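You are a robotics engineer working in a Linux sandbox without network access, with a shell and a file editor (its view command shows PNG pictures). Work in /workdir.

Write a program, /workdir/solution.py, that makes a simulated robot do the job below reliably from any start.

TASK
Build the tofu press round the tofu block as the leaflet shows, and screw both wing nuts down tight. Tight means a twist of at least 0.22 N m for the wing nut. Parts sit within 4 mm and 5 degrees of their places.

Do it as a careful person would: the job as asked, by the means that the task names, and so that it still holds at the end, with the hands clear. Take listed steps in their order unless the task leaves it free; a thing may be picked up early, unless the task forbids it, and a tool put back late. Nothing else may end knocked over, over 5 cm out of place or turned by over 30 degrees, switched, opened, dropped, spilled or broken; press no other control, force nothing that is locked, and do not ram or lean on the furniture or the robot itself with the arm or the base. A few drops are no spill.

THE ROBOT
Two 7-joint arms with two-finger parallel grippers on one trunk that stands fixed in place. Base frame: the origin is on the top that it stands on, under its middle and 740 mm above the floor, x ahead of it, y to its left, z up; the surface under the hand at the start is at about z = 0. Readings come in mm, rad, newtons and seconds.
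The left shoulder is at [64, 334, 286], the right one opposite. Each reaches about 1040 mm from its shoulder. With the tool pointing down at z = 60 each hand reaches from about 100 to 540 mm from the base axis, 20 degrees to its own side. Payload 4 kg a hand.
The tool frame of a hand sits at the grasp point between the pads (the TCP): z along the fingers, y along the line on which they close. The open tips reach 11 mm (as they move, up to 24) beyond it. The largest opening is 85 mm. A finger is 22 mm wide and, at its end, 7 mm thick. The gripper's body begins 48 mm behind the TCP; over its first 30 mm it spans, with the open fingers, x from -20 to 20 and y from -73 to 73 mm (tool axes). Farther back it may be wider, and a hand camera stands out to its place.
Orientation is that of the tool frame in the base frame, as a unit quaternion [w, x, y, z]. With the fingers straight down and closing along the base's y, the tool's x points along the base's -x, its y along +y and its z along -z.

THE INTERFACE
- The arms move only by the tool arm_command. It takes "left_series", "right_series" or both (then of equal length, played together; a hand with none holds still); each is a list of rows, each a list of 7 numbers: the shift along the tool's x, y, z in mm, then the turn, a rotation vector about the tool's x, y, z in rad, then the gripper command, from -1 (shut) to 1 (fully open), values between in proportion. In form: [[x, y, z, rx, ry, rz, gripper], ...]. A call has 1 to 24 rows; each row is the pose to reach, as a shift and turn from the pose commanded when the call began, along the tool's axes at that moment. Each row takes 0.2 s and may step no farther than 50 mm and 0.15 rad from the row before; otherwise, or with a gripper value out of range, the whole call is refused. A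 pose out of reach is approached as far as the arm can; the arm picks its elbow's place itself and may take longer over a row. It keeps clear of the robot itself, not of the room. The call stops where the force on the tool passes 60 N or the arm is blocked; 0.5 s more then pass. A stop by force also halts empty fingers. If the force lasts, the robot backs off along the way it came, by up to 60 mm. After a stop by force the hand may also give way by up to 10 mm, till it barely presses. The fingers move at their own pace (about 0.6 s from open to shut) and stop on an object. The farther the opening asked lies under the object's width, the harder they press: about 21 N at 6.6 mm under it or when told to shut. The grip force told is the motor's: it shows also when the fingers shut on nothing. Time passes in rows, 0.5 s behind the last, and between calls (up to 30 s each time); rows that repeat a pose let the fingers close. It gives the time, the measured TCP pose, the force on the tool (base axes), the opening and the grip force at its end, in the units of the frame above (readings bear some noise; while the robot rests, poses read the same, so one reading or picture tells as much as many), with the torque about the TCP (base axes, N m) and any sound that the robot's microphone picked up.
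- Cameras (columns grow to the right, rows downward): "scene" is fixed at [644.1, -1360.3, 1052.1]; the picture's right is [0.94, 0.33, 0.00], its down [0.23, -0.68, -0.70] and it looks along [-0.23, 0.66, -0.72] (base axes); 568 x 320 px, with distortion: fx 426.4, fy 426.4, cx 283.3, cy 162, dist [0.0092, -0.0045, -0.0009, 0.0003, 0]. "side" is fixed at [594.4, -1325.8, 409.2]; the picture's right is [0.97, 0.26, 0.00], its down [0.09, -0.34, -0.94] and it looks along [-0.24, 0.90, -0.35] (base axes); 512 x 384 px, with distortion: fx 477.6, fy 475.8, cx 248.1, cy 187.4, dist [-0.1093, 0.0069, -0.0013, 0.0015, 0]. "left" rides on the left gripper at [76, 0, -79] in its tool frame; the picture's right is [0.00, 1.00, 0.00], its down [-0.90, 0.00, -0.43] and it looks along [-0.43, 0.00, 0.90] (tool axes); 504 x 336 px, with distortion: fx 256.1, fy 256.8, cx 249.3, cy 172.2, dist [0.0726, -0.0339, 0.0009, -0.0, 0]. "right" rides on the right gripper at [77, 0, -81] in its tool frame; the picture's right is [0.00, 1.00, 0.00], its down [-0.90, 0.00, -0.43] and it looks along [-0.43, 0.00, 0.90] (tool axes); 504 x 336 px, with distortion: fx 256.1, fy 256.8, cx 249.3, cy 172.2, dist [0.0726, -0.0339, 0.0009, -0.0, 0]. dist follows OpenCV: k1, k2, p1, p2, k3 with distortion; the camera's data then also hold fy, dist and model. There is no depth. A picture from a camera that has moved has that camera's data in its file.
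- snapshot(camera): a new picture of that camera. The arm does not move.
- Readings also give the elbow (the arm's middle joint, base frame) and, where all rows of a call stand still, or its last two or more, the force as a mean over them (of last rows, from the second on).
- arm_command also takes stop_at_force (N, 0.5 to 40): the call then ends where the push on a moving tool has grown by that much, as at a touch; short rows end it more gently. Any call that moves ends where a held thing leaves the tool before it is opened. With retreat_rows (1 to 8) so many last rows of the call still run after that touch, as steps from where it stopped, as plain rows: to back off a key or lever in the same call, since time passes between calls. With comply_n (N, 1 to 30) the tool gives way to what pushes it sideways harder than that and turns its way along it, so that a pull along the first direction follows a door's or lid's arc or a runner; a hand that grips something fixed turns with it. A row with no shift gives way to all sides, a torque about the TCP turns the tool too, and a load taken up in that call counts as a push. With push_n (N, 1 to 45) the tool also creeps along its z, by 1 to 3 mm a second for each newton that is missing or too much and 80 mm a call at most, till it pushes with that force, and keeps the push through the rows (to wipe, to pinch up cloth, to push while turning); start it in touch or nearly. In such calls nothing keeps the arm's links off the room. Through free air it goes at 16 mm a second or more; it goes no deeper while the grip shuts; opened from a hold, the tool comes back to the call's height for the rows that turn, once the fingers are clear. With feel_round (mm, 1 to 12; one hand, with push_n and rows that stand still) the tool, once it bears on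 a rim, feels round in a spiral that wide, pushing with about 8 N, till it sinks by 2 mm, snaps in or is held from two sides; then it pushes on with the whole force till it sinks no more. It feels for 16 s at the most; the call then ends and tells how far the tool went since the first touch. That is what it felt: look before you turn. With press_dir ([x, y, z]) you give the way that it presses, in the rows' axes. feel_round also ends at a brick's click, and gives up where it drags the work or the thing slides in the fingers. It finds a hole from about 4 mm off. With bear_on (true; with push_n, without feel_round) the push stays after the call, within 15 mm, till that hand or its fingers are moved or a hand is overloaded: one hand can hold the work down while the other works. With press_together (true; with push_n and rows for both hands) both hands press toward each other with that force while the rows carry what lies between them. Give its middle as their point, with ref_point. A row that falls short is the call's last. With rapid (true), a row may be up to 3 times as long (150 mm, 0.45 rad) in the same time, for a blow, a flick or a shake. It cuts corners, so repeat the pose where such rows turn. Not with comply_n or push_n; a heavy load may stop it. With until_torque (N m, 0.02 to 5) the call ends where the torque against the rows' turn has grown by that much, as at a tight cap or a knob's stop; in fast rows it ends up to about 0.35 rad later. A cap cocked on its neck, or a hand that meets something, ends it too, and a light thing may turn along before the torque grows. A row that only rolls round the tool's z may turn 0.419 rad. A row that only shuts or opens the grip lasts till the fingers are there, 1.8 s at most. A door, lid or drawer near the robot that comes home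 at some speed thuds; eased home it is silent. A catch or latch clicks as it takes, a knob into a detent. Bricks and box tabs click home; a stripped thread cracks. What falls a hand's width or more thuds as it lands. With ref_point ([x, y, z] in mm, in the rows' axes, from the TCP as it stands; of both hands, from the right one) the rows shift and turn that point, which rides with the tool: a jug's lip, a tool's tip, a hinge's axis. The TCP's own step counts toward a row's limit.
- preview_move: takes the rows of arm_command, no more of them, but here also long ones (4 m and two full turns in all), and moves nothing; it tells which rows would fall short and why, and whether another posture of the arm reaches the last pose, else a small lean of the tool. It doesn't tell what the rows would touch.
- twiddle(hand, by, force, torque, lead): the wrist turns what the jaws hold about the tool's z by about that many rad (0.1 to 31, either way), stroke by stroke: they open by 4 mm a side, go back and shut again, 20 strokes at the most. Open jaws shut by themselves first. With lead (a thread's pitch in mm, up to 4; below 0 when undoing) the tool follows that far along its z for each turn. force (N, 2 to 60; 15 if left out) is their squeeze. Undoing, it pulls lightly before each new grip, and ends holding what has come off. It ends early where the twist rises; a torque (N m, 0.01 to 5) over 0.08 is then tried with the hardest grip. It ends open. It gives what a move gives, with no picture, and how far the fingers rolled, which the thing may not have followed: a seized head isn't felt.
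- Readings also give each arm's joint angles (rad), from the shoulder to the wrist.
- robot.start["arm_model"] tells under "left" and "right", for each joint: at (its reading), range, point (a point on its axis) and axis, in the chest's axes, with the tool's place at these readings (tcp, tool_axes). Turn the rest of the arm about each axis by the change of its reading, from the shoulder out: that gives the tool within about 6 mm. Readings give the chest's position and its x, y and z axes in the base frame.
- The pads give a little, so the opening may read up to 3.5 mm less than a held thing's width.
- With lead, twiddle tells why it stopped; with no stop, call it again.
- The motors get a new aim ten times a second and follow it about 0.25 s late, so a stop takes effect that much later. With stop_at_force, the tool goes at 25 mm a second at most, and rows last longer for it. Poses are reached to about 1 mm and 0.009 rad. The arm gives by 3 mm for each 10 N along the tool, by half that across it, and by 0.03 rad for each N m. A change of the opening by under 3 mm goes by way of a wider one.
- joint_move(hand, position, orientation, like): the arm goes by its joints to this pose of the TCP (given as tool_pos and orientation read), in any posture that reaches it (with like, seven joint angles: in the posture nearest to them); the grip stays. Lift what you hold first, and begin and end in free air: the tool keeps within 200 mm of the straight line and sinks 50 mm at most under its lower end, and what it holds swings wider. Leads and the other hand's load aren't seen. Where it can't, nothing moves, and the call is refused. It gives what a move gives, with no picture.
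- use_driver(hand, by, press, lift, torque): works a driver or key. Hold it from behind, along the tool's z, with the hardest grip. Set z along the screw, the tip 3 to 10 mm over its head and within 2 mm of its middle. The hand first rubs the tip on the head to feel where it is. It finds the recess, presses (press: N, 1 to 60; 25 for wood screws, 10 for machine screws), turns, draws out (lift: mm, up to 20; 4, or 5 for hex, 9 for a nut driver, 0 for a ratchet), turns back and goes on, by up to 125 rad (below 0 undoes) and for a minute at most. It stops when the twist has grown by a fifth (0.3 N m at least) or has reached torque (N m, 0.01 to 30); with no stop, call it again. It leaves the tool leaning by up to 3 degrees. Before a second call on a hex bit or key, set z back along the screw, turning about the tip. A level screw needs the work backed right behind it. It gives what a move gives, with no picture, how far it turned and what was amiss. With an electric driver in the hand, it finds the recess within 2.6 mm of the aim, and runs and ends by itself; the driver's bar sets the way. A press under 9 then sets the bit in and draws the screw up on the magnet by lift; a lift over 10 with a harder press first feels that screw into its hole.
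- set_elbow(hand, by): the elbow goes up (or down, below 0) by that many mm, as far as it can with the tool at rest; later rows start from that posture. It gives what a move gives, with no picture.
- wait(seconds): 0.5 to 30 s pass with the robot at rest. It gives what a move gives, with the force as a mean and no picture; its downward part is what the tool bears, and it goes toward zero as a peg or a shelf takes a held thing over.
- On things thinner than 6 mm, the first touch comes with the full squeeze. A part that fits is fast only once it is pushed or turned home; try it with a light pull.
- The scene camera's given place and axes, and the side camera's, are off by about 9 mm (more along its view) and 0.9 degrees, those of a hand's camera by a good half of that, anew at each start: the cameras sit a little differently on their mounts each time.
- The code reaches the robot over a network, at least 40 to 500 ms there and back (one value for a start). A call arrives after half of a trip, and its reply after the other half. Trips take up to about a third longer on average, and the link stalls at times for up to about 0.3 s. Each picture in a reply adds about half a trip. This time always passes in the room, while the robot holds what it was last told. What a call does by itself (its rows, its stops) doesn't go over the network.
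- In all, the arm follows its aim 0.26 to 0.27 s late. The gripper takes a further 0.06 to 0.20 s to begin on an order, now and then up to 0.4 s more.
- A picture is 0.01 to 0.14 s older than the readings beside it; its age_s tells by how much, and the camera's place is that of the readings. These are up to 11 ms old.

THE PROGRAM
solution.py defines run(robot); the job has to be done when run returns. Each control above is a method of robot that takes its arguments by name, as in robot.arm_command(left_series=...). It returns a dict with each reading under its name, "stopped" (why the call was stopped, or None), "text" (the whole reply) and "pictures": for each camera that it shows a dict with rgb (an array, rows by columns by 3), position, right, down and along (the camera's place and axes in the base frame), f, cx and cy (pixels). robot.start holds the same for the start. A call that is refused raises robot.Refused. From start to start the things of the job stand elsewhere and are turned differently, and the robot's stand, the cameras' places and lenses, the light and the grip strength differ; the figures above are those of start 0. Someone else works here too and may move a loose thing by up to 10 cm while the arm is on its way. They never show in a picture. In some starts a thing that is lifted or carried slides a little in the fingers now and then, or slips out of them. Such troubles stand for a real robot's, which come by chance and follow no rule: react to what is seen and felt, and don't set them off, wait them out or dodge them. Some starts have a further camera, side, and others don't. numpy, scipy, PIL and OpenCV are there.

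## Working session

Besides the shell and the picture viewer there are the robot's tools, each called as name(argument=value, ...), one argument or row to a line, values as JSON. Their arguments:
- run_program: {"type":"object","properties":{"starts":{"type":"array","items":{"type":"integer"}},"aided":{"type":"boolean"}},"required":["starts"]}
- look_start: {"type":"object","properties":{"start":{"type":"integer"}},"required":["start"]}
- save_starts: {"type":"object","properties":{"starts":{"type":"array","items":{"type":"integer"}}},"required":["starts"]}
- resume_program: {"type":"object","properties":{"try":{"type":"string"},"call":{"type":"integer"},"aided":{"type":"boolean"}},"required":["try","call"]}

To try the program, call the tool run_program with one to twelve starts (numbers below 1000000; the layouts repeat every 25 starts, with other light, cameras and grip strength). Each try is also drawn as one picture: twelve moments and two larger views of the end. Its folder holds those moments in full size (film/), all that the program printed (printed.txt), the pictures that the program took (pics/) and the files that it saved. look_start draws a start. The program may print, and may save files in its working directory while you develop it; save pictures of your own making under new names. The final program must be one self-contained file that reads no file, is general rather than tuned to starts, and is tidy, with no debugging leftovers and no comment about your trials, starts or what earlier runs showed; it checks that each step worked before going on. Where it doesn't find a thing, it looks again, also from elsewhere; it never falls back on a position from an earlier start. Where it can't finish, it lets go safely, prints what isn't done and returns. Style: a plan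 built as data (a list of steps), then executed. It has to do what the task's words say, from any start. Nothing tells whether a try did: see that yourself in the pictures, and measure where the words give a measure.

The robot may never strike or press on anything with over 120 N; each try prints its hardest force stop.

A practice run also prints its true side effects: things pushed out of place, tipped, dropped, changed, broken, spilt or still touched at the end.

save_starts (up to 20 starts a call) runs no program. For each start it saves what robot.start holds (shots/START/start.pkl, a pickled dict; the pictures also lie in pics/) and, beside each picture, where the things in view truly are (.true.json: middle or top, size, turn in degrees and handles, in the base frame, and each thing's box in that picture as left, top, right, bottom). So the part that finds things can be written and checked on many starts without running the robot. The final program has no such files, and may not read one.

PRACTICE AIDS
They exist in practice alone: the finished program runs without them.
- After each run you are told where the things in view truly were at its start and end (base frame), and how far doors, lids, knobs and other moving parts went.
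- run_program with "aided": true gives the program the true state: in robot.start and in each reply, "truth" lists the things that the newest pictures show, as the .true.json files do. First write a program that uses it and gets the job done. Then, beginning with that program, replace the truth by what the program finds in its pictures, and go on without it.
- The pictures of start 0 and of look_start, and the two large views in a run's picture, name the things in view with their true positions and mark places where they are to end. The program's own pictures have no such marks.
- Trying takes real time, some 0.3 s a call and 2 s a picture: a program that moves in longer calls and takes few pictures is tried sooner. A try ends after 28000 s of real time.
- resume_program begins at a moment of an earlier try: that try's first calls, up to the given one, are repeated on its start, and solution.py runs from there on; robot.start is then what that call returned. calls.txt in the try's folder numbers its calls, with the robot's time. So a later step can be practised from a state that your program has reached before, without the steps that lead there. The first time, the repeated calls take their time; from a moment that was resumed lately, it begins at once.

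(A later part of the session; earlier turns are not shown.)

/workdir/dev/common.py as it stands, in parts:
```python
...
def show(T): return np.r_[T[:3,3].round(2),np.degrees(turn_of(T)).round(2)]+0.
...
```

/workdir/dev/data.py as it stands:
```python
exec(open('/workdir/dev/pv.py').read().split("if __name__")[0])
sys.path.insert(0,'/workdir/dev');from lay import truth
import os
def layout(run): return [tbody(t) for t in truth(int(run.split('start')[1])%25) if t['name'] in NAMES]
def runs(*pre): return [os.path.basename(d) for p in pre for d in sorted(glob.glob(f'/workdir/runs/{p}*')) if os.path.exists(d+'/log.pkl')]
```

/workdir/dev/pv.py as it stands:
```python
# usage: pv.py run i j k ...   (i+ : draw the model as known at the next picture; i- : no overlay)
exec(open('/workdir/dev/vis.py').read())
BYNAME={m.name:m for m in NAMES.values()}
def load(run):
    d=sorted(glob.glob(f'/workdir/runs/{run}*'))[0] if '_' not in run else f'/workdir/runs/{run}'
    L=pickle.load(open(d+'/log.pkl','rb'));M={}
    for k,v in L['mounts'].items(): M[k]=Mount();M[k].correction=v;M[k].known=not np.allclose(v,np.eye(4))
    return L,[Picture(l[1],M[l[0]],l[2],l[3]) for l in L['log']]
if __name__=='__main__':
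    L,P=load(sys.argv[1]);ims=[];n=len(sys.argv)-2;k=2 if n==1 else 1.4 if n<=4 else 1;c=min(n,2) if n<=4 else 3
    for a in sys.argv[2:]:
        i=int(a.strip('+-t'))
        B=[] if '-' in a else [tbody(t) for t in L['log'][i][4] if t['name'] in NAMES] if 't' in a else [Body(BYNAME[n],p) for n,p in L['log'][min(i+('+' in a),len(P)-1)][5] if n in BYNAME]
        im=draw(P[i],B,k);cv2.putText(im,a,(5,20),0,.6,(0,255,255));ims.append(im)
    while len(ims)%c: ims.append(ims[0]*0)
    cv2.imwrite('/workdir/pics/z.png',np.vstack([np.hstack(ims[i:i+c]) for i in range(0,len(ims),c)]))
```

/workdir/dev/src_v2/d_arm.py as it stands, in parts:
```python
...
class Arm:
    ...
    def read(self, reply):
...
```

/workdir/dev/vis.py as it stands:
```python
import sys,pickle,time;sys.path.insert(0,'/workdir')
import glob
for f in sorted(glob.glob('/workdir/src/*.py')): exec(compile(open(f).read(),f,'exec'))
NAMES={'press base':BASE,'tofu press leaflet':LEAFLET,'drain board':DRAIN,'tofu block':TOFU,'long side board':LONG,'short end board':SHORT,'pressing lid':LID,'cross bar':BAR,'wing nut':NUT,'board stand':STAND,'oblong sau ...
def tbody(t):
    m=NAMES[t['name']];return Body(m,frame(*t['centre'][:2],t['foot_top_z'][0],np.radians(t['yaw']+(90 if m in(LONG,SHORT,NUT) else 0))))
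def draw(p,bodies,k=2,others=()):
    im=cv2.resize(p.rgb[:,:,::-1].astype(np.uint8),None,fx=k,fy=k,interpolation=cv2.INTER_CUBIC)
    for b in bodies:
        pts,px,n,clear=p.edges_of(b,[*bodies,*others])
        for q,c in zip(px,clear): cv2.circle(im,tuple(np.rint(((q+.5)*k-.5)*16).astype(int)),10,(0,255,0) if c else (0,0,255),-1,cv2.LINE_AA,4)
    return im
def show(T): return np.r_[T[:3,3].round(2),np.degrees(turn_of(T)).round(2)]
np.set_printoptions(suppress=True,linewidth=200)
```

run_program(
  starts=[200,201,202,203,204,205,207,208,209,210,211,212],
  aided=true,
)

```text
start 200: the program ran to its end; ended at 1292 s after 565 calls; force stops 0; side effects: none; picture: runs/023_start200/film.png
truly, at the start (base frame, mm): drain board middle [204.0, -39.0, 8.0], turned 50.0 degrees; tofu block middle [688.0, -701.0, 18.0], turned -149.0 degrees; long side board middle [517.0, -470.0, 43.0], turned 34.0 degrees; long side board middle [557.0, -443.0, 43.0], turned 34.0 degrees; short end board middle [438.0, -524.0, 40.0], turned 34.0 degrees; short end board middle [478.0, -497.0, 40.0], turned 34.0 degrees; pressing lid middle [234.0, -399.0, 20.0], turned -134.0 degrees; cross bar middle [239.0, -148.0, 8.0], turned 49.0 degrees; wing nut middle [247.0, -495.0, 11.0], turned -133.0 degrees; wing nut middle [131.0, -150.0, 11.0], turned -13.0 degrees; tofu press leaflet middle [465.0, 0.0, 133.0], turned -45.0 degrees; board stand middle [497.0, -483.0, 8.0], turned -56.0 degrees; press base middle [368.0, -269.0, 71.0], turned -45.0 degrees; oblong saucer middle [619.0, -605.0, 5.0], turned 45.0 degrees
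truly, at the end (base frame, mm): drain board middle [367.0, -268.0, 30.0], turned -45.0 degrees; tofu block middle [368.0, -267.0, 56.0], turned -45.0 degrees; long side board middle [392.0, -242.0, 53.0], turned 45.0 degrees; long side board middle [341.0, -293.0, 53.0], turned 45.0 degrees; short end board middle [323.0, -224.0, 56.0], turned 135.0 degrees; short end board middle [410.0, -311.0, 56.0], turned 135.0 degrees; pressing lid middle [366.0, -267.0, 94.0], turned -45.0 degrees; cross bar middle [366.0, -267.0, 122.0], turned -45.0 degrees; wing nut middle [437.0, -338.0, 140.0], turned -131.0 degrees; wing nut middle [297.0, -198.0, 140.0], turned -15.0 degrees
slide the cross bar over the rods: the left arm has no free way
slide the cross bar over the rods: the left arm has no free way
The press is built and both wing nuts are tight.

start 201: the program ran to its end; ended at 1238 s after 547 calls; force stops 0; side effects: none; picture: runs/023_start201/film.png
truly, at the start (base frame, mm): drain board middle [276.0, 12.0, 8.0], turned -154.0 degrees; tofu block middle [631.0, -668.0, 18.0], turned 43.0 degrees; long side board middle [582.0, -382.0, 43.0], turned 48.0 degrees; long side board middle [614.0, -346.0, 43.0], turned 48.0 degrees; short end board middle [517.0, -452.0, 40.0], turned 48.0 degrees; short end board middle [550.0, -417.0, 40.0], turned 48.0 degrees; pressing lid middle [232.0, -302.0, 20.0], turned 48.0 degrees; cross bar middle [274.0, -129.0, 8.0], turned 50.0 degrees; wing nut middle [285.0, -406.0, 11.0], turned -89.0 degrees; wing nut middle [174.0, -262.0, 11.0], turned -119.0 degrees; oblong saucer middle [528.0, -675.0, 5.0], turned 80.0 degrees; board stand middle [566.0, -399.0, 8.0], turned -42.0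 degrees; press base middle [403.0, -233.0, 71.0], turned -45.0 degrees; tofu press leaflet middle [656.0, -128.0, 133.0], turned -50.0 degrees
truly, at the end (base frame, mm): drain board middle [403.0, -234.0, 30.0], turned 135.0 degrees; tofu block middle [404.0, -234.0, 56.0], turned 135.0 degrees; long side board middle [428.0, -208.0, 53.0], turned 45.0 degrees; long side board middle [377.0, -259.0, 53.0], turned 45.0 degrees; short end board middle [359.0, -190.0, 56.0], turned 135.0 degrees; short end board middle [445.0, -277.0, 56.0], turned 135.0 degrees; pressing lid middle [404.0, -234.0, 94.0], turned 135.0 degrees; cross bar middle [402.0, -234.0, 122.0], turned -45.0 degrees; wing nut middle [473.0, -304.0, 140.0], turned -103.0 degrees; wing nut middle [334.0, -163.0, 140.0], turned -131.0 degrees
set the drain board on the dowels: the drain board has been moved
put the second wing nut on its rod: the left arm has no free way
The press is built and both wing nuts are tight.

start 202: the program ran to its end; ended at 1490 s after 579 calls; force stops 0; side effects: none; picture: runs/023_start202/film.png
truly, at the start (base frame, mm): drain board middle [280.0, 259.0, 8.0], turned -161.0 degrees; tofu block middle [350.0, -562.0, 22.0], turned -19.0 degrees; long side board middle [366.0, -351.0, 43.0], turned -4.0 degrees; long side board middle [414.0, -355.0, 43.0], turned -4.0 degrees; short end board middle [270.0, -344.0, 40.0], turned -4.0 degrees; short end board middle [318.0, -348.0, 40.0], turned -4.0 degrees; pressing lid middle [186.0, -337.0, 20.0], turned -94.0 degrees; cross bar middle [339.0, 115.0, 8.0], turned 10.0 degrees; wing nut middle [197.0, -151.0, 11.0], turned -128.0 degrees; wing nut middle [217.0, 4.0,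 11.0], turned -166.0 degrees; tofu press leaflet middle [580.0, -64.0, 133.0], turned -92.0 degrees; oblong saucer middle [350.0, -562.0, 5.0], turned -16.0 degrees; press base middle [370.0, -100.0, 71.0], turned -90.0 degrees; board stand middle [342.0, -349.0, 8.0], turned -94.0 degrees
truly, at the end (base frame, mm): drain board middle [371.0, -99.0, 30.0], turned 89.0 degrees; tofu block middle [370.0, -100.0, 56.0], turned 89.0 degrees; long side board middle [406.0, -100.0, 53.0], turned -1.0 degrees; long side board middle [334.0, -99.0, 53.0], turned -1.0 degrees; short end board middle [371.0, -38.0, 56.0], turned 89.0 degrees; short end board middle [369.0, -160.0, 56.0], turned 89.0 degrees; pressing lid middle [371.0, -100.0, 94.0], turned -91.0 degrees; cross bar middle [371.0, -100.0, 122.0], turned -91.0 degrees; wing nut middle [369.0, -199.0, 140.0], turned -149.0 degrees; wing nut middle [372.0, -1.0, 140.0], turned -177.0 degrees
find the parts: the right arm has no free way to stand aside
lay the lid on the tofu: the left arm has no free way
lay the lid on the tofu: the left arm has no free way
The press is built and both wing nuts are tight.

start 203: the program ran to its end; ended at 1079 s after 459 calls; force stops 0; side effects: none; picture: runs/023_start203/film.png
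truly, at the start (base frame, mm): drain board middle [180.0, 66.0, 8.0], turned -83.0 degrees; tofu block middle [549.0, -578.0, 22.0], turned 64.0 degrees; long side board middle [487.0, -340.0, 43.0], turned 48.0 degrees; long side board middle [519.0, -305.0, 43.0], turned 48.0 degrees; short end board middle [422.0, -411.0, 40.0], turned 48.0 degrees; short end board middle [455.0, -376.0, 40.0], turned 48.0 degrees; pressing lid middle [225.0, -473.0, 20.0], turned 113.0 degrees; cross bar middle [31.0, -179.0, 8.0], turned -162.0 degrees; wing nut middle [153.0, -300.0, 11.0], turned -137.0 degrees; wing nut middle [528.0, -194.0, 11.0], turned 18.0 degrees; tofu press leaflet middle [579.0, 2.0, 133.0], turned -47.0 degrees; press base middle [332.0, -163.0, 71.0], turned -45.0 degrees; oblong saucer middle [549.0, -578.0, 5.0], turned 67.0 degrees; board stand middle [471.0, -358.0, 8.0], turned -42.0 degrees
truly, at the end (base frame, mm): drain board middle [331.0, -164.0, 30.0], turned -45.0 degrees; tofu block middle [333.0, -163.0, 56.0], turned 134.0 degrees; long side board middle [305.0, -188.0, 53.0], turned 45.0 degrees; long side board middle [357.0, -138.0, 53.0], turned 45.0 degrees; short end board middle [288.0, -120.0, 56.0], turned 134.0 degrees; short end board middle [374.0, -207.0, 56.0], turned 135.0 degrees; pressing lid middle [331.0, -163.0, 94.0], turned 135.0 degrees; cross bar middle [331.0, -164.0, 122.0], turned 135.0 degrees; wing nut middle [262.0, -93.0, 148.0], turned -106.0 degrees; wing nut middle [401.0, -234.0, 140.0], turned -12.0 degrees; press base middle [332.0, -163.0, 71.0], turned -45.0 degrees; tofu press leaflet middle [579.0, 2.0, 133.0], turned -47.0 degrees; board stand middle [471.0, -358.0, 8.0], turned -42.0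 degrees
lay the lid on the tofu: the pressing lid has been moved
screw the second wing nut down tight: the left arm has no free way to stand aside
screw the second wing nut down tight: the left arm has no free way to stand aside
screw the second wing nut down tight: the left arm has no free way to stand aside
screw the second wing nut down tight: the left arm has no free way to stand aside
screw the second wing nut down tight: the left arm has no free way to stand aside
screw the second wing nut down tight: the left arm has no free way to stand aside
screw the second wing nut down tight: the left arm has no free way to stand aside
Not done: screw the second wing nut down tight; take the hands away

start 204: the program ran to its end; ended at 1133 s after 495 calls; force stops 0; side effects: none; picture: runs/023_start204/film.png
truly, at the start (base frame, mm): drain board middle [398.0, 252.0, 8.0], turned 120.0 degrees; tofu block middle [545.0, -383.0, 18.0], turned 67.0 degrees; long side board middle [342.0, -337.0, 43.0], turned -1.0 degrees; long side board middle [390.0, -338.0, 43.0], turned -1.0 degrees; short end board middle [246.0, -335.0, 40.0], turned -1.0 degrees; short end board middle [294.0, -336.0, 40.0], turned -1.0 degrees; pressing lid middle [248.0, -124.0, 20.0], turned -89.0 degrees; cross bar middle [296.0, 114.0, 8.0], turned 2.0 degrees; wing nut middle [120.0, 9.0, 11.0], turned -170.0 degrees; wing nut middle [171.0, -293.0, 11.0], turned 131.0 degrees; tofu press leaflet middle [584.0, -25.0, 133.0], turned -91.0 degrees; oblong saucer middle [310.0, -515.0, 5.0], turned 0.0 degrees; press base middle [370.0, -100.0, 71.0], turned -90.0 degrees; board stand middle [318.0, -336.0, 8.0], turned -91.0 degrees
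truly, at the end (base frame, mm): drain board middle [370.0, -100.0, 30.0], turned 90.0 degrees; tofu block middle [370.0, -100.0, 56.0], turned 90.0 degrees; long side board middle [406.0, -100.0, 53.0], turned 0.0 degrees; long side board middle [334.0, -100.0, 53.0], turned 0.0 degrees; short end board middle [370.0, -39.0, 56.0], turned 90.0 degrees; short end board middle [370.0, -161.0, 56.0], turned 90.0 degrees; pressing lid middle [370.0, -100.0, 94.0], turned -90.0 degrees; cross bar middle [370.0, -101.0, 122.0], turned -90.0 degrees; wing nut middle [370.0, -199.0, 140.0], turned 125.0 degrees; wing nut middle [370.0, -1.0, 140.0], turned 151.0 degrees
The press is built and both wing nuts are tight.

start 205: the program ran to its end; ended at 1171 s after 492 calls; force stops 0; side effects: none; picture: runs/023_start205/film.png
truly, at the start (base frame, mm): drain board middle [349.0, 323.0, 8.0], turned 21.0 degrees; tofu block middle [280.0, -441.0, 22.0], turned -7.0 degrees; long side board middle [337.0, -242.0, 43.0], turned -4.0 degrees; long side board middle [385.0, -245.0, 43.0], turned -4.0 degrees; short end board middle [241.0, -236.0, 40.0], turned -4.0 degrees; short end board middle [289.0, -239.0, 40.0], turned -4.0 degrees; pressing lid middle [246.0, -17.0, 20.0], turned -93.0 degrees; cross bar middle [118.0, 85.0, 8.0], turned 179.0 degrees; wing nut middle [128.0, -78.0, 11.0], turned 153.0 degrees; wing nut middle [489.0, -28.0, 11.0], turned 112.0 degrees; tofu press leaflet middle [632.0, -27.0, 133.0], turned -86.0 degrees; press base middle [370.0, 0.0, 71.0], turned -90.0 degrees; board stand middle [313.0, -240.0, 8.0], turned -94.0 degrees; oblong saucer middle [280.0, -441.0, 5.0], turned -4.0 degrees
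truly, at the end (base frame, mm): drain board middle [369.0, 0.0, 30.0], turned -90.0 degrees; tofu block middle [369.0, 0.0, 56.0], turned 89.0 degrees; long side board middle [405.0, 0.0, 53.0], turned 0.0 degrees; long side board middle [333.0, 0.0, 53.0], turned 0.0 degrees; short end board middle [369.0, 61.0, 56.0], turned -90.0 degrees; short end board middle [368.0, -61.0, 56.0], turned -90.0 degrees; pressing lid middle [369.0, 1.0, 94.0], turned -90.0 degrees; cross bar middle [370.0, -1.0, 122.0], turned 90.0 degrees; wing nut middle [370.0, 99.0, 140.0], turned 123.0 degrees; wing nut middle [368.0, -99.0, 140.0], turned 91.0 degrees
The press is built and both wing nuts are tight.

start 207: the program ran to its end; ended at 1042 s after 480 calls; force stops 0; side effects: none; picture: runs/023_start207/film.png
truly, at the start (base frame, mm): drain board middle [126.0, -66.0, 8.0], turned -173.0 degrees; tofu block middle [706.0, -523.0, 22.0], turned 44.0 degrees; long side board middle [608.0, -382.0, 43.0], turned 45.0 degrees; long side board middle [642.0, -348.0, 43.0], turned 45.0 degrees; short end board middle [540.0, -450.0, 40.0], turned 45.0 degrees; short end board middle [574.0, -416.0, 40.0], turned 45.0 degrees; pressing lid middle [383.0, -572.0, 20.0], turned 119.0 degrees; cross bar middle [253.0, -130.0, 8.0], turned 45.0 degrees; wing nut middle [242.0, 7.0, 11.0], turned 122.0 degrees; wing nut middle [293.0, -386.0, 11.0], turned 92.0 degrees; press base middle [438.0, -198.0, 71.0], turned -45.0 degrees; tofu press leaflet middle [624.0, -45.0, 133.0], turned -52.0 degrees
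truly, at the end (base frame, mm): drain board middle [439.0, -198.0, 30.0], turned 135.0 degrees; tofu block middle [439.0, -199.0, 56.0], turned 135.0 degrees; long side board middle [464.0, -173.0, 53.0], turned 45.0 degrees; long side board middle [413.0, -224.0, 53.0], turned 45.0 degrees; short end board middle [396.0, -155.0, 56.0], turned 135.0 degrees; short end board middle [481.0, -242.0, 56.0], turned 135.0 degrees; pressing lid middle [438.0, -199.0, 94.0], turned 135.0 degrees; cross bar middle [438.0, -199.0, 122.0], turned -45.0 degrees; wing nut middle [369.0, -128.0, 140.0], turned 79.0 degrees; wing nut middle [508.0, -268.0, 140.0], turned 79.0 degrees
The press is built and both wing nuts are tight.

start 208: the program ran to its end; ended at 930 s after 330 calls; force stops 0; side effects: none; picture: runs/023_start208/film.png
truly, at the start (base frame, mm): drain board middle [112.0, 78.0, 8.0], turned -74.0 degrees; tofu block middle [394.0, -510.0, 18.0], turned -50.0 degrees; long side board middle [560.0, -271.0, 43.0], turned 55.0 degrees; long side board middle [588.0, -231.0, 43.0], turned 55.0 degrees; short end board middle [505.0, -349.0, 40.0], turned 55.0 degrees; short end board middle [533.0, -310.0, 40.0], turned 55.0 degrees; pressing lid middle [268.0, -361.0, 20.0], turned -59.0 degrees; cross bar middle [200.0, -25.0, 8.0], turned 44.0 degrees; wing nut middle [176.0, -143.0, 11.0], turned 9.0 degrees; wing nut middle [288.0, -243.0, 11.0], turned -89.0 degrees; tofu press leaflet middle [527.0, 92.0, 133.0], turned -37.0 degrees; press base middle [368.0, -127.0, 71.0], turned -45.0 degrees; oblong saucer middle [619.0, -463.0, 5.0], turned 45.0 degrees; board stand middle [547.0, -290.0, 8.0], turned -35.0 degrees
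truly, at the end (base frame, mm): drain board middle [368.0, -127.0, 30.0], turned -45.0 degrees; tofu block middle [366.0, -127.0, 56.0], turned -45.0 degrees; long side board middle [393.0, -102.0, 53.0], turned 45.0 degrees; long side board middle [342.0, -153.0, 53.0], turned 45.0 degrees; short end board middle [498.0, -307.0, 50.0], turned 65.0 degrees; short end board middle [411.0, -171.0, 56.0], turned 135.0 degrees; pressing lid middle [268.0, -361.0, 20.0], turned -59.0 degrees; cross bar middle [200.0, -25.0, 8.0], turned 44.0 degrees; wing nut middle [176.0, -143.0, 11.0], turned 9.0 degrees; wing nut middle [288.0, -243.0, 11.0], turned -89.0 degrees; press base middle [368.0, -127.0, 71.0], turned -45.0 degrees; tofu press leaflet middle [527.0, 92.0, 133.0], turned -37.0 degrees
lay the tofu on the drain board: the fingers did not close on the tofu block
lay the tofu on the drain board: the fingers did not close on the tofu block
lay the tofu on the drain board: the fingers did not close on the tofu block
lay the tofu on the drain board: the tofu block has been moved
slot the second short board over them: the short end board slipped out of the fingers
slot the second short board over them: the short end board is not where it was
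slot the second short board over them: the short end board is not where it was
slot the second short board over them: the short end board is not where it was
slot the second short board over them: the short end board is not where it was
slot the second short board over them: the short end board is not where it was
slot the second short board over them: the short end board is not where it was
Not done: slot the second short board over them; lay the lid on the tofu; slide the cross bar over the rods; put the first wing nut on its rod; screw the first wing nut down tight; put the second wing nut on its rod; screw the second wing nut down tight; take the hands away

start 209: the program ran to its end; ended at 376 s after 124 calls; force stops 0; side effects: none; picture: runs/023_start209/film.png
truly, at the start (base frame, mm): drain board middle [107.0, -94.0, 8.0], turned -120.0 degrees; tofu block middle [763.0, -616.0, 18.0], turned 67.0 degrees; long side board middle [553.0, -411.0, 43.0], turned 47.0 degrees; long side board middle [586.0, -377.0, 43.0], turned 47.0 degrees; short end board middle [487.0, -481.0, 40.0], turned 47.0 degrees; short end board middle [520.0, -446.0, 40.0], turned 47.0 degrees; pressing lid middle [325.0, -410.0, 20.0], turned 48.0 degrees; cross bar middle [248.0, -129.0, 8.0], turned 47.0 degrees; wing nut middle [295.0, -289.0, 11.0], turned 129.0 degrees; wing nut middle [203.0, -296.0, 11.0], turned 77.0 degrees; tofu press leaflet middle [587.0, -113.0, 133.0], turned -45.0 degrees; board stand middle [537.0, -429.0, 8.0], turned -43.0 degrees; press base middle [403.0, -233.0, 71.0], turned -45.0 degrees; oblong saucer middle [654.0, -569.0, 5.0], turned 45.0 degrees
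truly, at the end (base frame, mm): drain board middle [403.0, -233.0, 30.0], turned 135.0 degrees; tofu block middle [763.0, -616.0, 18.0], turned 67.0 degrees; long side board middle [553.0, -411.0, 43.0], turned 47.0 degrees; long side board middle [586.0, -377.0, 43.0], turned 47.0 degrees; short end board middle [487.0, -481.0, 40.0], turned 47.0 degrees; short end board middle [520.0, -446.0, 40.0], turned 47.0 degrees; pressing lid middle [325.0, -410.0, 20.0], turned 48.0 degrees; cross bar middle [248.0, -129.0, 8.0], turned 47.0 degrees; wing nut middle [295.0, -289.0, 11.0], turned 129.0 degrees; wing nut middle [203.0, -296.0, 11.0], turned 77.0 degrees; oblong saucer middle [654.0, -569.0, 5.0], turned 45.0 degrees; board stand middle [537.0, -429.0, 8.0], turned -43.0 degrees
lay the tofu on the drain board: the right hand has no room to take the tofu block
lay the tofu on the drain board: the right hand has no room to take the tofu block
lay the tofu on the drain board: the right hand has no room to take the tofu block
lay the tofu on the drain board: the right hand has no room to take the tofu block
lay the tofu on the drain board: the right hand has no room to take the tofu block
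lay the tofu on the drain board: the right hand has no room to take the tofu block
lay the tofu on the drain board: the right hand has no room to take the tofu block
Not done: lay the tofu on the drain board; stand the far long board in its groove; stand the near long board in its groove; slot the first short board over them; slot the second short board over them; lay the lid on the tofu; slide the cross bar over the rods; put the first wing nut on its rod; screw the first wing nut down tight; put the second wing nut on its rod; screw the second wing nut down tight; take the hands away

start 210: the program ran to its end; ended at 653 s after 245 calls; force stops 0; side effects: none; picture: runs/023_start210/film.png
truly, at the start (base frame, mm): drain board middle [239.0, 39.0, 8.0], turned 50.0 degrees; tofu block middle [734.0, -558.0, 22.0], turned 59.0 degrees; long side board middle [585.0, -410.0, 43.0], turned 46.0 degrees; long side board middle [618.0, -375.0, 43.0], turned 46.0 degrees; short end board middle [518.0, -479.0, 40.0], turned 46.0 degrees; short end board middle [551.0, -444.0, 40.0], turned 46.0 degrees; pressing lid middle [341.0, -489.0, 20.0], turned 121.0 degrees; cross bar middle [281.0, -111.0, 8.0], turned 48.0 degrees; wing nut middle [165.0, -224.0, 11.0], turned 81.0 degrees; wing nut middle [242.0, -347.0, 11.0], turned 63.0 degrees; tofu press leaflet middle [640.0, -110.0, 133.0], turned -44.0 degrees; board stand middle [568.0, -427.0, 8.0], turned -44.0 degrees; press base middle [403.0, -233.0, 71.0], turned -45.0 degrees; oblong saucer middle [734.0, -558.0, 5.0], turned 62.0 degrees
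truly, at the end (base frame, mm): drain board middle [403.0, -233.0, 30.0], turned -45.0 degrees; tofu block middle [403.0, -234.0, 56.0], turned 135.0 degrees; long side board middle [429.0, -209.0, 53.0], turned 45.0 degrees; long side board middle [378.0, -259.0, 53.0], turned 45.0 degrees; short end board middle [518.0, -479.0, 40.0], turned 46.0 degrees; short end board middle [561.0, -453.0, 40.0], turned 46.0 degrees; pressing lid middle [341.0, -489.0, 20.0], turned 121.0 degrees; cross bar middle [281.0, -111.0, 8.0], turned 48.0 degrees; wing nut middle [165.0, -224.0, 11.0], turned 81.0 degrees; wing nut middle [242.0, -347.0, 11.0], turned 63.0 degrees; board stand middle [568.0, -427.0, 8.0], turned -44.0 degrees; oblong saucer middle [734.0, -558.0, 5.0], turned 62.0 degrees; press base middle [403.0, -233.0, 71.0], turned -45.0 degrees; tofu press leaflet middle [640.0, -110.0, 133.0], turned -44.0 degrees
slot the first short board over them: the short end board slipped out of the fingers
slot the first short board over them: the short end board is not where it was
slot the first short board over them: the short end board has been moved
slot the first short board over them: the short end board has been moved
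slot the first short board over them: the short end board has been moved
slot the first short board over them: the short end board has been moved
slot the first short board over them: the short end board has been moved
Not done: slot the first short board over them; slot the second short board over them; lay the lid on the tofu; slide the cross bar over the rods; put the first wing nut on its rod; screw the first wing nut down tight; put the second wing nut on its rod; screw the second wing nut down tight; take the hands away

start 211: the program ran to its end; ended at 1237 s after 523 calls; force stops 0; side effects: none; picture: runs/023_start211/film.png
truly, at the start (base frame, mm): drain board middle [172.0, -20.0, 8.0], turned 131.0 degrees; tofu block middle [791.0, -457.0, 18.0], turned 139.0 degrees; long side board middle [576.0, -406.0, 43.0], turned 42.0 degrees; long side board middle [612.0, -374.0, 43.0], turned 42.0 degrees; short end board middle [505.0, -471.0, 40.0], turned 42.0 degrees; short end board middle [541.0, -438.0, 40.0], turned 42.0 degrees; pressing lid middle [283.0, -433.0, 20.0], turned -49.0 degrees; cross bar middle [290.0, -111.0, 8.0], turned 37.0 degrees; wing nut middle [162.0, -311.0, 11.0], turned -72.0 degrees; wing nut middle [284.0, -318.0, 11.0], turned -149.0 degrees; board stand middle [558.0, -422.0, 8.0], turned -48.0 degrees; press base middle [403.0, -233.0, 71.0], turned -45.0 degrees; tofu press leaflet middle [656.0, -170.0, 133.0], turned -38.0 degrees; oblong saucer middle [654.0, -569.0, 5.0], turned 45.0 degrees
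truly, at the end (base frame, mm): drain board middle [403.0, -234.0, 30.0], turned 135.0 degrees; tofu block middle [403.0, -234.0, 56.0], turned 135.0 degrees; long side board middle [428.0, -207.0, 53.0], turned 45.0 degrees; long side board middle [377.0, -258.0, 53.0], turned 45.0 degrees; short end board middle [359.0, -189.0, 56.0], turned 135.0 degrees; short end board middle [445.0, -276.0, 56.0], turned 135.0 degrees; pressing lid middle [402.0, -232.0, 94.0], turned -45.0 degrees; cross bar middle [402.0, -233.0, 122.0], turned -45.0 degrees; wing nut middle [333.0, -163.0, 140.0], turned -73.0 degrees; wing nut middle [473.0, -303.0, 140.0], turned -131.0 degrees
set the drain board on the dowels: the drain board has been moved
The press is built and both wing nuts are tight.

start 212: the program ran to its end; ended at 952 s after 420 calls; force stops 0; side effects: none; picture: runs/023_start212/film.png
truly, at the start (base frame, mm): drain board middle [164.0, -47.0, 8.0], turned 25.0 degrees; tofu block middle [273.0, -583.0, 18.0], turned -111.0 degrees; long side board middle [559.0, -425.0, 43.0], turned 45.0 degrees; long side board middle [593.0, -391.0, 43.0], turned 45.0 degrees; short end board middle [491.0, -493.0, 40.0], turned 45.0 degrees; short end board middle [525.0, -459.0, 40.0], turned 45.0 degrees; pressing lid middle [225.0, -454.0, 20.0], turned 57.0 degrees; cross bar middle [195.0, -184.0, 8.0], turned 50.0 degrees; wing nut middle [443.0, -259.0, 11.0], turned 147.0 degrees; wing nut middle [155.0, -341.0, 11.0], turned -5.0 degrees; tofu press leaflet middle [534.0, -117.0, 133.0], turned -40.0 degrees; board stand middle [542.0, -442.0, 8.0], turned -45.0 degrees; press base middle [332.0, -304.0, 71.0], turned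 -45.0 degrees; oblong saucer middle [583.0, -640.0, 5.0], turned 45.0 degrees
truly, at the end (base frame, mm): drain board middle [332.0, -304.0, 30.0], turned -45.0 degrees; tofu block middle [329.0, -306.0, 56.0], turned -45.0 degrees; long side board middle [357.0, -279.0, 53.0], turned 45.0 degrees; long side board middle [306.0, -329.0, 53.0], turned 45.0 degrees; short end board middle [375.0, -347.0, 56.0], turned 135.0 degrees; short end board middle [288.0, -261.0, 56.0], turned 135.0 degrees; pressing lid middle [332.0, -304.0, 94.0], turned 135.0 degrees; cross bar middle [332.0, -304.0, 122.0], turned -45.0 degrees; wing nut middle [402.0, -374.0, 140.0], turned 107.0 degrees; wing nut middle [262.0, -234.0, 148.0], turned 13.0 degrees; press base middle [332.0, -304.0, 71.0], turned -45.0 degrees; tofu press leaflet middle [534.0, -117.0, 133.0], turned -40.0 degrees
screw the second wing nut down tight: the left arm has no free way to stand aside
screw the second wing nut down tight: the left arm has no free way to stand aside
screw the second wing nut down tight: the left arm has no free way to stand aside
screw the second wing nut down tight: the left arm has no free way to stand aside
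screw the second wing nut down tight: the left arm has no free way to stand aside
screw the second wing nut down tight: the left arm has no free way to stand aside
screw the second wing nut down tight: the left arm has no free way to stand aside
Not done: screw the second wing nut down tight; take the hands away
```

```bash
cd /workdir; python3 dev/sum.py 023 | grep -v "held thing left.*\[\]"
```

```text
023_start200 pecks 1 1 1 1 3 2 1 0 0 2 1 1 | none 9 | near 0.9@p46 slip 0.82@p31 follow 0.77@p55 set 0.9@p76 565 p86 cpu 85
     296 p63 TROUBLE the left arm has no free way
     302 p64 TROUBLE the left arm has no free way
     467 p83  slip [ 0.58  0.39  0.09  0.02 -2.25 -0.02] 0.88 0.99 45.8
023_start201 pecks 0 8 1 1 1 1 1 1 1 1 0 1 | none 0 | near 0.07@p9 slip 0.84@p46 follow 0.76@p56 set 0.89@p23 547 p80 cpu 79
     29 p9 TROUBLE the drain board has been moved
     430 p72 TROUBLE the left arm has no free way
023_start202 pecks 1 1 1 1 3 1 0 0 1 2 1 1 | none 12 | near 0.64@p34 slip 0.79@p37 follow 0.71@p56 set 0.8@p86 579 p96 cpu 114
     34 p13 TROUBLE the right arm has no free way to stand aside
     270 p67 TROUBLE the left arm has no free way
     275 p68 TROUBLE the left arm has no free way
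     295 p73  slip [-0.36 -0.25 -6.37 -0.72  0.01  0.03] 0.26 0.87 72.1
     447 p87   false stop [np.float64(-0.02), np.float64(0.0), np.float64(-0.03), np.float64(-0.01), np.float64(0.07)]
     480 p93  slip [ 0.9   0.46 -0.01  0.   -3.32  0.  ] 0.7 0.9 46.1
023_start203 pecks 8 1 1 1 1 3 0 1 1 1 1 | none 0 | near 0.1@p47 slip 0.85@p52 follow 0.74@p76 set 0.86@p21 459 p77 cpu 78
     100 p20  slip [-0.54 -0.23 -1.98  0.    4.13  0.03] 0.66 0.86 52.0
     159 p32  slip [-1.87  0.35  1.12 -0.04  0.51 -0.01] 0.63 0.96 11.8
     245 p47 TROUBLE the pressing lid has been moved
     340 p68  slip [-0.46 -0.25 -0.14 -0.01  2.38  0.01] 0.89 0.89 46.2
     459 p77 TROUBLE the left arm has no free way to stand aside
     459 p77 TROUBLE the left arm has no free way to stand aside
     459 p77 TROUBLE the left arm has no free way to stand aside
     459 p77 TROUBLE the left arm has no free way to stand aside
     459 p77 TROUBLE the left arm has no free way to stand aside
     459 p77 TROUBLE the left arm has no free way to stand aside
     459 p77 TROUBLE the left arm has no free way to stand aside
023_start204 pecks 1 1 1 1 1 1 1 1 1 1 | none 0 | near 0.81@p39 slip 0.79@p60 follow 0.75@p72 set 0.95@p19 495 p75 cpu 74
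     159 p36  slip [ 1.93 -0.2   1.2   0.   -1.62  0.  ] 0.88 0.88 11.8
023_start205 pecks 1 1 1 1 3 4 1 1 1 1 | none 0 | near 0.81@p15 slip 0.77@p36 follow 0.74@p48 set 0.87@p49 492 p71 cpu 77
     293 p60  slip [ 0.66  0.04  0.16  0.01 -2.84  0.02] 0.84 0.89 45.9
     372 p62   false stop [np.float64(0.16), np.float64(0.02), np.float64(-0.02), np.float64(-0.02), np.float64(0.03)]
023_start207 pecks 1 1 1 1 1 1 1 1 1 2 | none 0 | near 0.87@p45 slip 0.78@p36 follow 0.75@p68 set 0.78@p49 480 p71 cpu 78
     159 p36  slip [-0.04 -0.34  2.97  0.07  0.45  0.01] 0.62 0.78 11.9
     277 p60  slip [-0.76 -0.28  0.4   0.    2.54  0.01] 0.89 0.87 46.0
023_start208 pecks 1 0 0 0 0 1 1 1 1 0 0 0 0 0 0 0 | none 23 | near 0.0@p44 slip 0.89@p62 follow 0.8@p63 set 0.9@p57 330 p90 cpu 121
     120 p38 TROUBLE the fingers did not close on the tofu block
     133 p40 TROUBLE the fingers did not close on the tofu block
     146 p42 TROUBLE the fingers did not close on the tofu block
     156 p44 TROUBLE the tofu block has been moved
     179 p50  slip [ 0.03 -0.32 -6.07  0.01 -0.26 -0.05] 0.19 0.9 51.8
     238 p62  slip [-2.16  0.09  1.64 -0.06  1.41  0.  ] 0.85 0.89 12.1
     293 p72 TROUBLE the short end board slipped out of the fingers
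     300 p75 TROUBLE the short end board is not where it was
     306 p78 TROUBLE the short end board is not where it was
     312 p81 TROUBLE the short end board is not where it was
     318 p84 TROUBLE the short end board is not where it was
     324 p87 TROUBLE the short end board is not where it was
     330 p90 TROUBLE the short end board is not where it was
023_start209 pecks 1 0 0 0 0 0 0 0 | none 9 | near 0.95@p22 slip 1.0@p25 follow 0.99@p26 set 1.0@p26 124 p33 cpu 75
     99 p27 TROUBLE the right hand has no room to take the tofu block
     103 p28 TROUBLE the right hand has no room to take the tofu block
     107 p29 TROUBLE the right hand has no room to take the tofu block
     111 p30 TROUBLE the right hand has no room to take the tofu block
     115 p31 TROUBLE the right hand has no room to take the tofu block
     119 p32 TROUBLE the right hand has no room to take the tofu block
     123 p33 TROUBLE the right hand has no room to take the tofu block
023_start210 pecks 8 1 1 1 0 0 0 0 0 0 0 | none 5 | near 0.13@p56 slip 0.84@p25 follow 0.84@p38 set 0.9@p32 245 p64 cpu 98
     141 p31  slip [ 1.27  0.4  -3.7  -0.02 -1.29  0.02] 0.51 0.86 12.1
     170 p37  slip [ 0.48  0.14 -3.92 -0.04 -0.88 -0.02] 0.42 0.88 12.1
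     193 p41 TROUBLE the short end board slipped out of the fingers
     200 p44 TROUBLE the short end board is not where it was
     209 p48 TROUBLE the short end board has been moved
     218 p52 TROUBLE the short end board has been moved
     227 p56 TROUBLE the short end board has been moved
     236 p60 TROUBLE the short end board has been moved
     245 p64 TROUBLE the short end board has been moved
023_start211 pecks 0 1 1 1 1 1 1 1 1 6 1 | none 9 | near 0.02@p18 slip 0.83@p47 follow 0.76@p79 set 0.86@p80 523 p82 cpu 86
     53 p18 TROUBLE the drain board has been moved
     311 p71  slip [-1.31 -0.42 -0.66  0.    4.65  0.02] 0.72 0.87 46.2
023_start212 pecks 1 1 1 1 2 1 1 1 3 1 | none 0 | near 0.83@p39 slip 0.82@p24 follow 0.75@p37 set 0.89@p63 420 p73 cpu 75
     101 p24  slip [-1.59  0.15  1.76 -0.02  0.92  0.07] 0.83 0.82 12.1
     130 p30  slip [-1.83  0.24  1.29 -0.06  0.89  0.  ] 0.8 0.85 12.0
     420 p73 TROUBLE the left arm has no free way to stand aside
     420 p73 TROUBLE the left arm has no free way to stand aside
     420 p73 TROUBLE the left arm has no free way to stand aside
     420 p73 TROUBLE the left arm has no free way to stand aside
     420 p73 TROUBLE the left arm has no free way to stand aside
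     420 p73 TROUBLE the left arm has no free way to stand aside
     420 p73 TROUBLE the left arm has no free way to stand aside
```

```bash
cd /workdir; grep -E " p(3[6-9]|4[0-9]|50|69|7[0-5]) " runs/023_start208/notes.txt | cut -c1-170; echo; grep -E " p(39|4[0-8]) " runs/023_start210/notes.txt | cut -c1-200; grep -E "^ *(19[0-4]) " runs/023_start210/calls.txt | cut -c1-250;  grep -E "^ *(29[0-4]) " runs/023_start208/calls.txt | cut -c1-250; python3 dev/pv.py 023_start208 38+ 72- 73- 74-
```

```text
108 p36   follow press base [-0.61 -0.43  0.06] 0.99
108 p36  set [-0.48 -0.64 -0.06] 1.0
108 p36 lay the tofu on the drain board
112 p37   recognise tofu block None [(0.36, 0.74), (0.32, 0.22), (0.32, 0.18)]
112 p37  grasp right 2.3 0 52
117 p38  near [-0.25  0.05  0.05] 0.76
119 p38  shut 55.2 [0.5 0.5 2.4]
120 p38 TROUBLE the fingers did not close on the tofu block
121 p38 lay the tofu on the drain board
125 p39   recognise tofu block None [(0.35, 0.76), (0.35, 0.4)]
125 p39  grasp right 4.2 0 52
130 p40  near [ 0.06  0.06 -0.04] 0.72
132 p40  shut 55.3 [ 0.6 -0.2  0.5]
133 p40 TROUBLE the fingers did not close on the tofu block
134 p40 lay the tofu on the drain board
138 p41   recognise tofu block None [(0.36, 0.4), (0.35, 0.77)]
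138 p41  grasp right 5.9 22 52
143 p42  near [-0.07 -0.01 -0.04] 0.65
145 p42  shut 55.1 [ 0.2  0.4 -0.4]
146 p42 TROUBLE the fingers did not close on the tofu block
147 p42 lay the tofu on the drain board
151 p43   recognise tofu block None [(0.34, 0.4), (0.33, 0.75)]
151 p43  grasp right 10.3 0 52
156 p44  near [0. 0. 0.] 0.0
156 p44 TROUBLE the tofu block has been moved
157 p44 lay the tofu on the drain board
161 p45   recognise tofu block None []
164 p46   recognise tofu block [-47.11 -32.38  -2.66   7.57  -0.61   5.47] [(0.99, 0.99)]
164 p46  grasp right 0.6 7 52
168 p47  near [-0.84 -0.25  0.17] 1.0
170 p47  shut 51.8 [ 0.2 -1.4  0.4]
179 p50  slip [ 0.03 -0.32 -6.07  0.01 -0.26 -0.05] 0.19 0.9 51.8
179 p50   follow press base [0.26 0.56 0.02] 1.0
183 p50   peck [ 0.65  0.65  1.02  0.07  0.06 -0.29] [-0.8  0.4 -1.4]  the force
278 p69   follow press base [-0.02  0.1  -0.02] 0.84
278 p69  set [-0.79 -1.08 -0.09] 0.97
278 p69 slot the second short board over them
282 p70   follow board stand [-0.48  0.09 -0.06] 0.96
282 p70   recognise short end board False []
282 p70  grasp right 4.2 15 12
287 p71  near [-0.42  0.35  0.5 ] 0.87
289 p71  shut 11.9 [0.1 0.5 1.3]
293 p72   !! stopped (right hand): the held thing left the tool; the commanded pose is now the measured one [] [ 1.   0.2 -1. ]
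293 p72 TROUBLE the short end board slipped out of the fingers
293 p72 slot the second short board over them
296 p73   recognise short end board False []
298 p74   recognise short end board False []
300 p75   recognise short end board False []
300 p75 TROUBLE the short end board is not where it was
300 p75 slot the second short board over them

183 p39   follow board stand [-0.29 -0.27  0.02] 0.95
183 p39   recognise short end board False []
183 p39  grasp right 4.2 15 12
188 p40  near [ 0.07 -0.1   0.35] 0.87
190 p40  shut 12.0 [ 0.  -1.   0.7]
193 p41   !! stopped in row 6 (right hand): the held thing left the tool; the commanded pose is now the measured one [] [-0.5 -0.7  0.4]
193 p41 TROUBLE the short end board slipped out of the fingers
193 p41 slot the first short board over them
196 p42   recognise short end board False []
198 p43   recognise short end board False []
200 p44   recognise short end board False []
200 p44 TROUBLE the short end board is not where it was
200 p44 slot the first short board over them
202 p45   recognise short end board False []
204 p46   recognise short end board False []
206 p47   recognise short end board False []
206 p47  grasp right 4.2 15 12
209 p48  near [ 0.02 -0.32  0.21] 0.2
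209 p48 TROUBLE the short end board has been moved
209 p48 slot the first short board over them
190 422.6 s arm_command
191 422.8 s snapshot
192 424.7 s arm_command
193 426.8 s arm_command
194 430.3 s arm_command
290 728.6 s snapshot
291 730.7 s arm_command
292 732.7 s arm_command
293 735.0 s joint_move
294 739.1 s arm_command
```

View /workdir/pics/z.png

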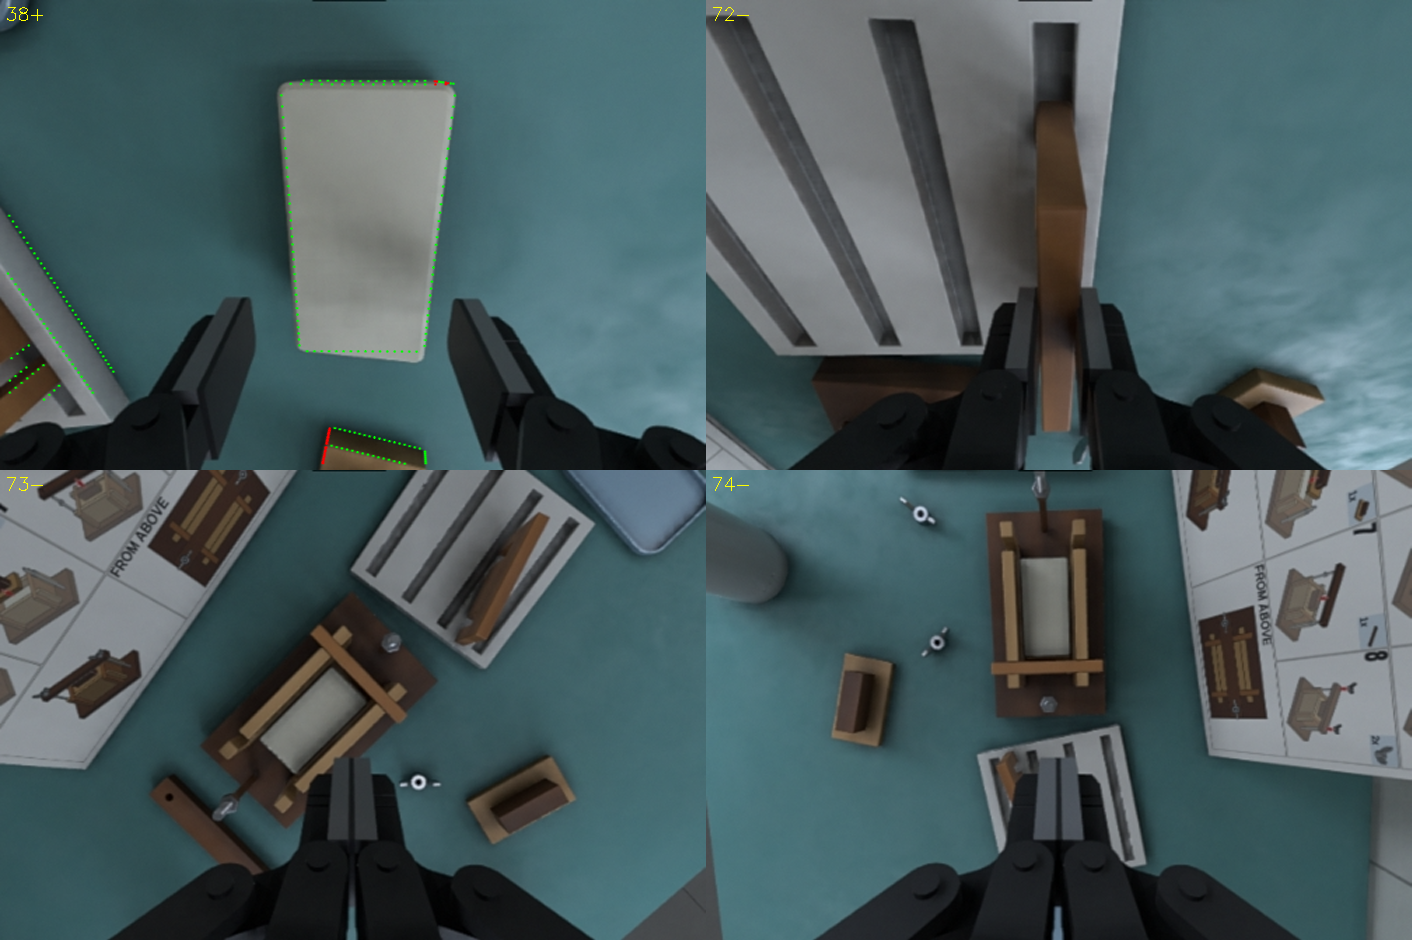

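```bash
cd /workdir && cat > dev/tr.py <<'E'
# usage: tr.py run name i j k : truth vs belief for a thing
exec(open('/workdir/dev/data.py').read())
L,P=load(sys.argv[1])
for i in map(int,sys.argv[3:]):
    l=L['log'][i];print(i,l[0],'tool',show(l[2])[:3],l[3])
    for t in l[4] or []:
        if sys.argv[2] in t['name']: print('    true',t['centre'],t['foot_top_z'],t['yaw'],t['tilt'])
    for n,p in L['log'][min(i+1,len(P)-1)][5]:
        if sys.argv[2] in n: print('    mine',show(p))
E
python3 dev/tr.py 023_start208 tofu 4 37 39 44 46; python3 dev/tr.py 023_start208 short 72 73; python3 dev/tr.py 023_start210 short 41 42 47; grep found runs/023_start208/notes.txt | cut -c1-150 | head -40;  python3 dev/pv.py 023_start208 37- 46- 39- 45-
```

```text
4 right tool [327.2 -83.8 224.3] 85.2
    true [394.0, -510.0, 18.0] [0.0, 36.0] -50.0 0
    true [527.0, 92.0, 133.0] [0.0, 265.0] -37.0 0
37 right tool [ 392.3 -458.8  143.6] 67.3
    true [394.0, -510.0, 18.0] [0.0, 36.0] -50.0 0
    mine [ 395.97 -507.61   -2.23   -4.18   -8.53  129.77]
39 right tool [ 368.6 -464.   142.2] 62.3
    true [395.0, -509.0, 18.0] [0.0, 36.0] -50.0 0
    mine [ 397.02 -507.05   -2.07   -4.15   -8.53  129.49]
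44 right tool [ 383.6 -494.3   70. ] 62.2
    true [454.0, -520.0, 18.0] [0.0, 36.0] -44.0 0
    mine [ 398.01 -505.54   -1.84   -4.25   -8.52  130.55]
46 right tool [ 413.9 -455.7  187.9] 62.2
    true [454.0, -520.0, 18.0] [0.0, 36.0] -44.0 0
    mine [ 453.34 -520.03   -0.      0.      0.    136.25]
72 right tool [ 515.9 -359.1   86. ] 11.9
    true [504.0, -350.0, 40.0] [6.0, 74.0] 55.0 2
    true [411.0, -171.0, 56.0] [22.0, 90.0] 135.0 0
    mine [ 418.23 -163.75  164.51   -0.21   -0.38   12.53]
    mine [ 410.71 -171.83   22.     -0.     -0.     44.77]
73 right tool [ 366.  -163.6  325.7] 0.1
    true [498.0, -307.0, 50.0] [16.0, 84.0] 65.0 0
    true [411.0, -171.0, 56.0] [22.0, 90.0] 135.0 0
    mine [ 418.23 -163.75  164.51   -0.21   -0.38   12.53]
    mine [ 410.71 -171.83   22.     -0.     -0.     44.77]
41 right tool [ 562.  -456.    86.4] 12.0
    true [518.0, -479.0, 40.0] [6.0, 74.0] 46.0 0
    true [551.0, -445.0, 40.0] [6.0, 74.0] 46.0 0
    mine [ 517.24 -478.98    6.      0.     -0.    -43.87]
    mine [ 551.59 -444.01  155.23    0.18   -0.35  -44.48]
42 right tool [ 505.7 -417.5  316.3] 0.1
    true [518.0, -479.0, 40.0] [6.0, 74.0] 46.0 0
    true [561.0, -453.0, 40.0] [6.0, 74.0] 46.0 0
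    mine [ 517.24 -478.98    6.      0.     -0.    -43.87]
    mine [ 551.59 -444.01  155.23    0.18   -0.35  -44.48]
47 right tool [ 563.  -389.9  408.2] 0.1
    true [518.0, -479.0, 40.0] [6.0, 74.0] 46.0 0
    true [561.0, -453.0, 40.0] [6.0, 74.0] 46.0 0
    mine [ 517.24 -478.98    6.      0.     -0.    -43.87]
    mine [ 553.46 -444.14  155.24    0.18   -0.35  -45.1 ]
13 p3  found press base [ 363.93 -127.83    0.      0.      0.    134.73] [(0.84, 0.85)]
13 p3  found board stand [ 544.1  -286.75    0.      0.      0.    -35.23] [(0.8, 0.55), (0.8, 0.54), (0.8, 0.91), (0.8, 0.6)]
13 p3  found leaflet [531.32  95.3    0.     0.     0.   -37.31] [(0.97, 0.93), (0.71, 0.26)]
21 p7  found cross bar [199.71 -24.84   0.     0.     0.    43.6 ] [(0.93, 0.97), (0.72, 0.61), (0.71, 0.49)]
21 p7  found pressing lid [ 267.13 -360.09    0.      0.      0.    121.14] [(0.79, 0.85)]
21 p7  found tofu block [ 392.43 -510.28    0.      0.      0.    129.86] [(0.93, 0.88)]
21 p7  found drain board None [(0.65, 0.45), (0.48, 0.66), (0.48, 0.7)]
23 p8  found drain board None [(0.35, 0.29)]
28 p9  found drain board None []
31 p10  found drain board None []
33 p11  found drain board None [(0.48, 0.63), (0.44, 0.39)]
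36 p12  found drain board None []
38 p13  found drain board None [(0.37, 0.49), (0.32, 0.0)]
40 p14  found drain board None [(0.31, 0.3)]
43 p15  found drain board None [(0.39, 0.49)]
45 p16  found drain board None []
47 p17  found drain board None [(0.32, 0.0)]
49 p18  found drain board None [(0.48, 0.66)]
51 p19  found drain board None []
53 p20  found drain board None [(0.48, 0.31)]
55 p21  found drain board None [(0.3, 0.0)]
55 p21  found saucer [ 617.36 -464.97    0.      0.      0.     42.  ] [(0.99, 0.9)]
55 p21  found wing nut [ 287.64 -242.53    0.      0.      0.      0.59] [(0.93, 0.9), (0.86, 0.95), (0.81, 0.45)]
55 p21  found wing nut [ 175.85 -142.66    0.      0.      0.     99.46] [(0.86, 0.95), (0.81, 0.45), (0.69, 0.6)]
57 p22  found drain board None [(0.36, 0.29)]
61 p23  found drain board None []
64 p24  found drain board None []
66 p25  found drain board None [(0.48, 0.59), (0.44, 0.77)]
69 p26  found drain board None []
71 p27  found drain board None [(0.38, 0.75), (0.32, 0.0)]
73 p28  found drain board None []
76 p29  found drain board None []
78 p30  found drain board [112.33  78.2    0.     0.     0.   106.14] [(0.79, 0.94)]
```

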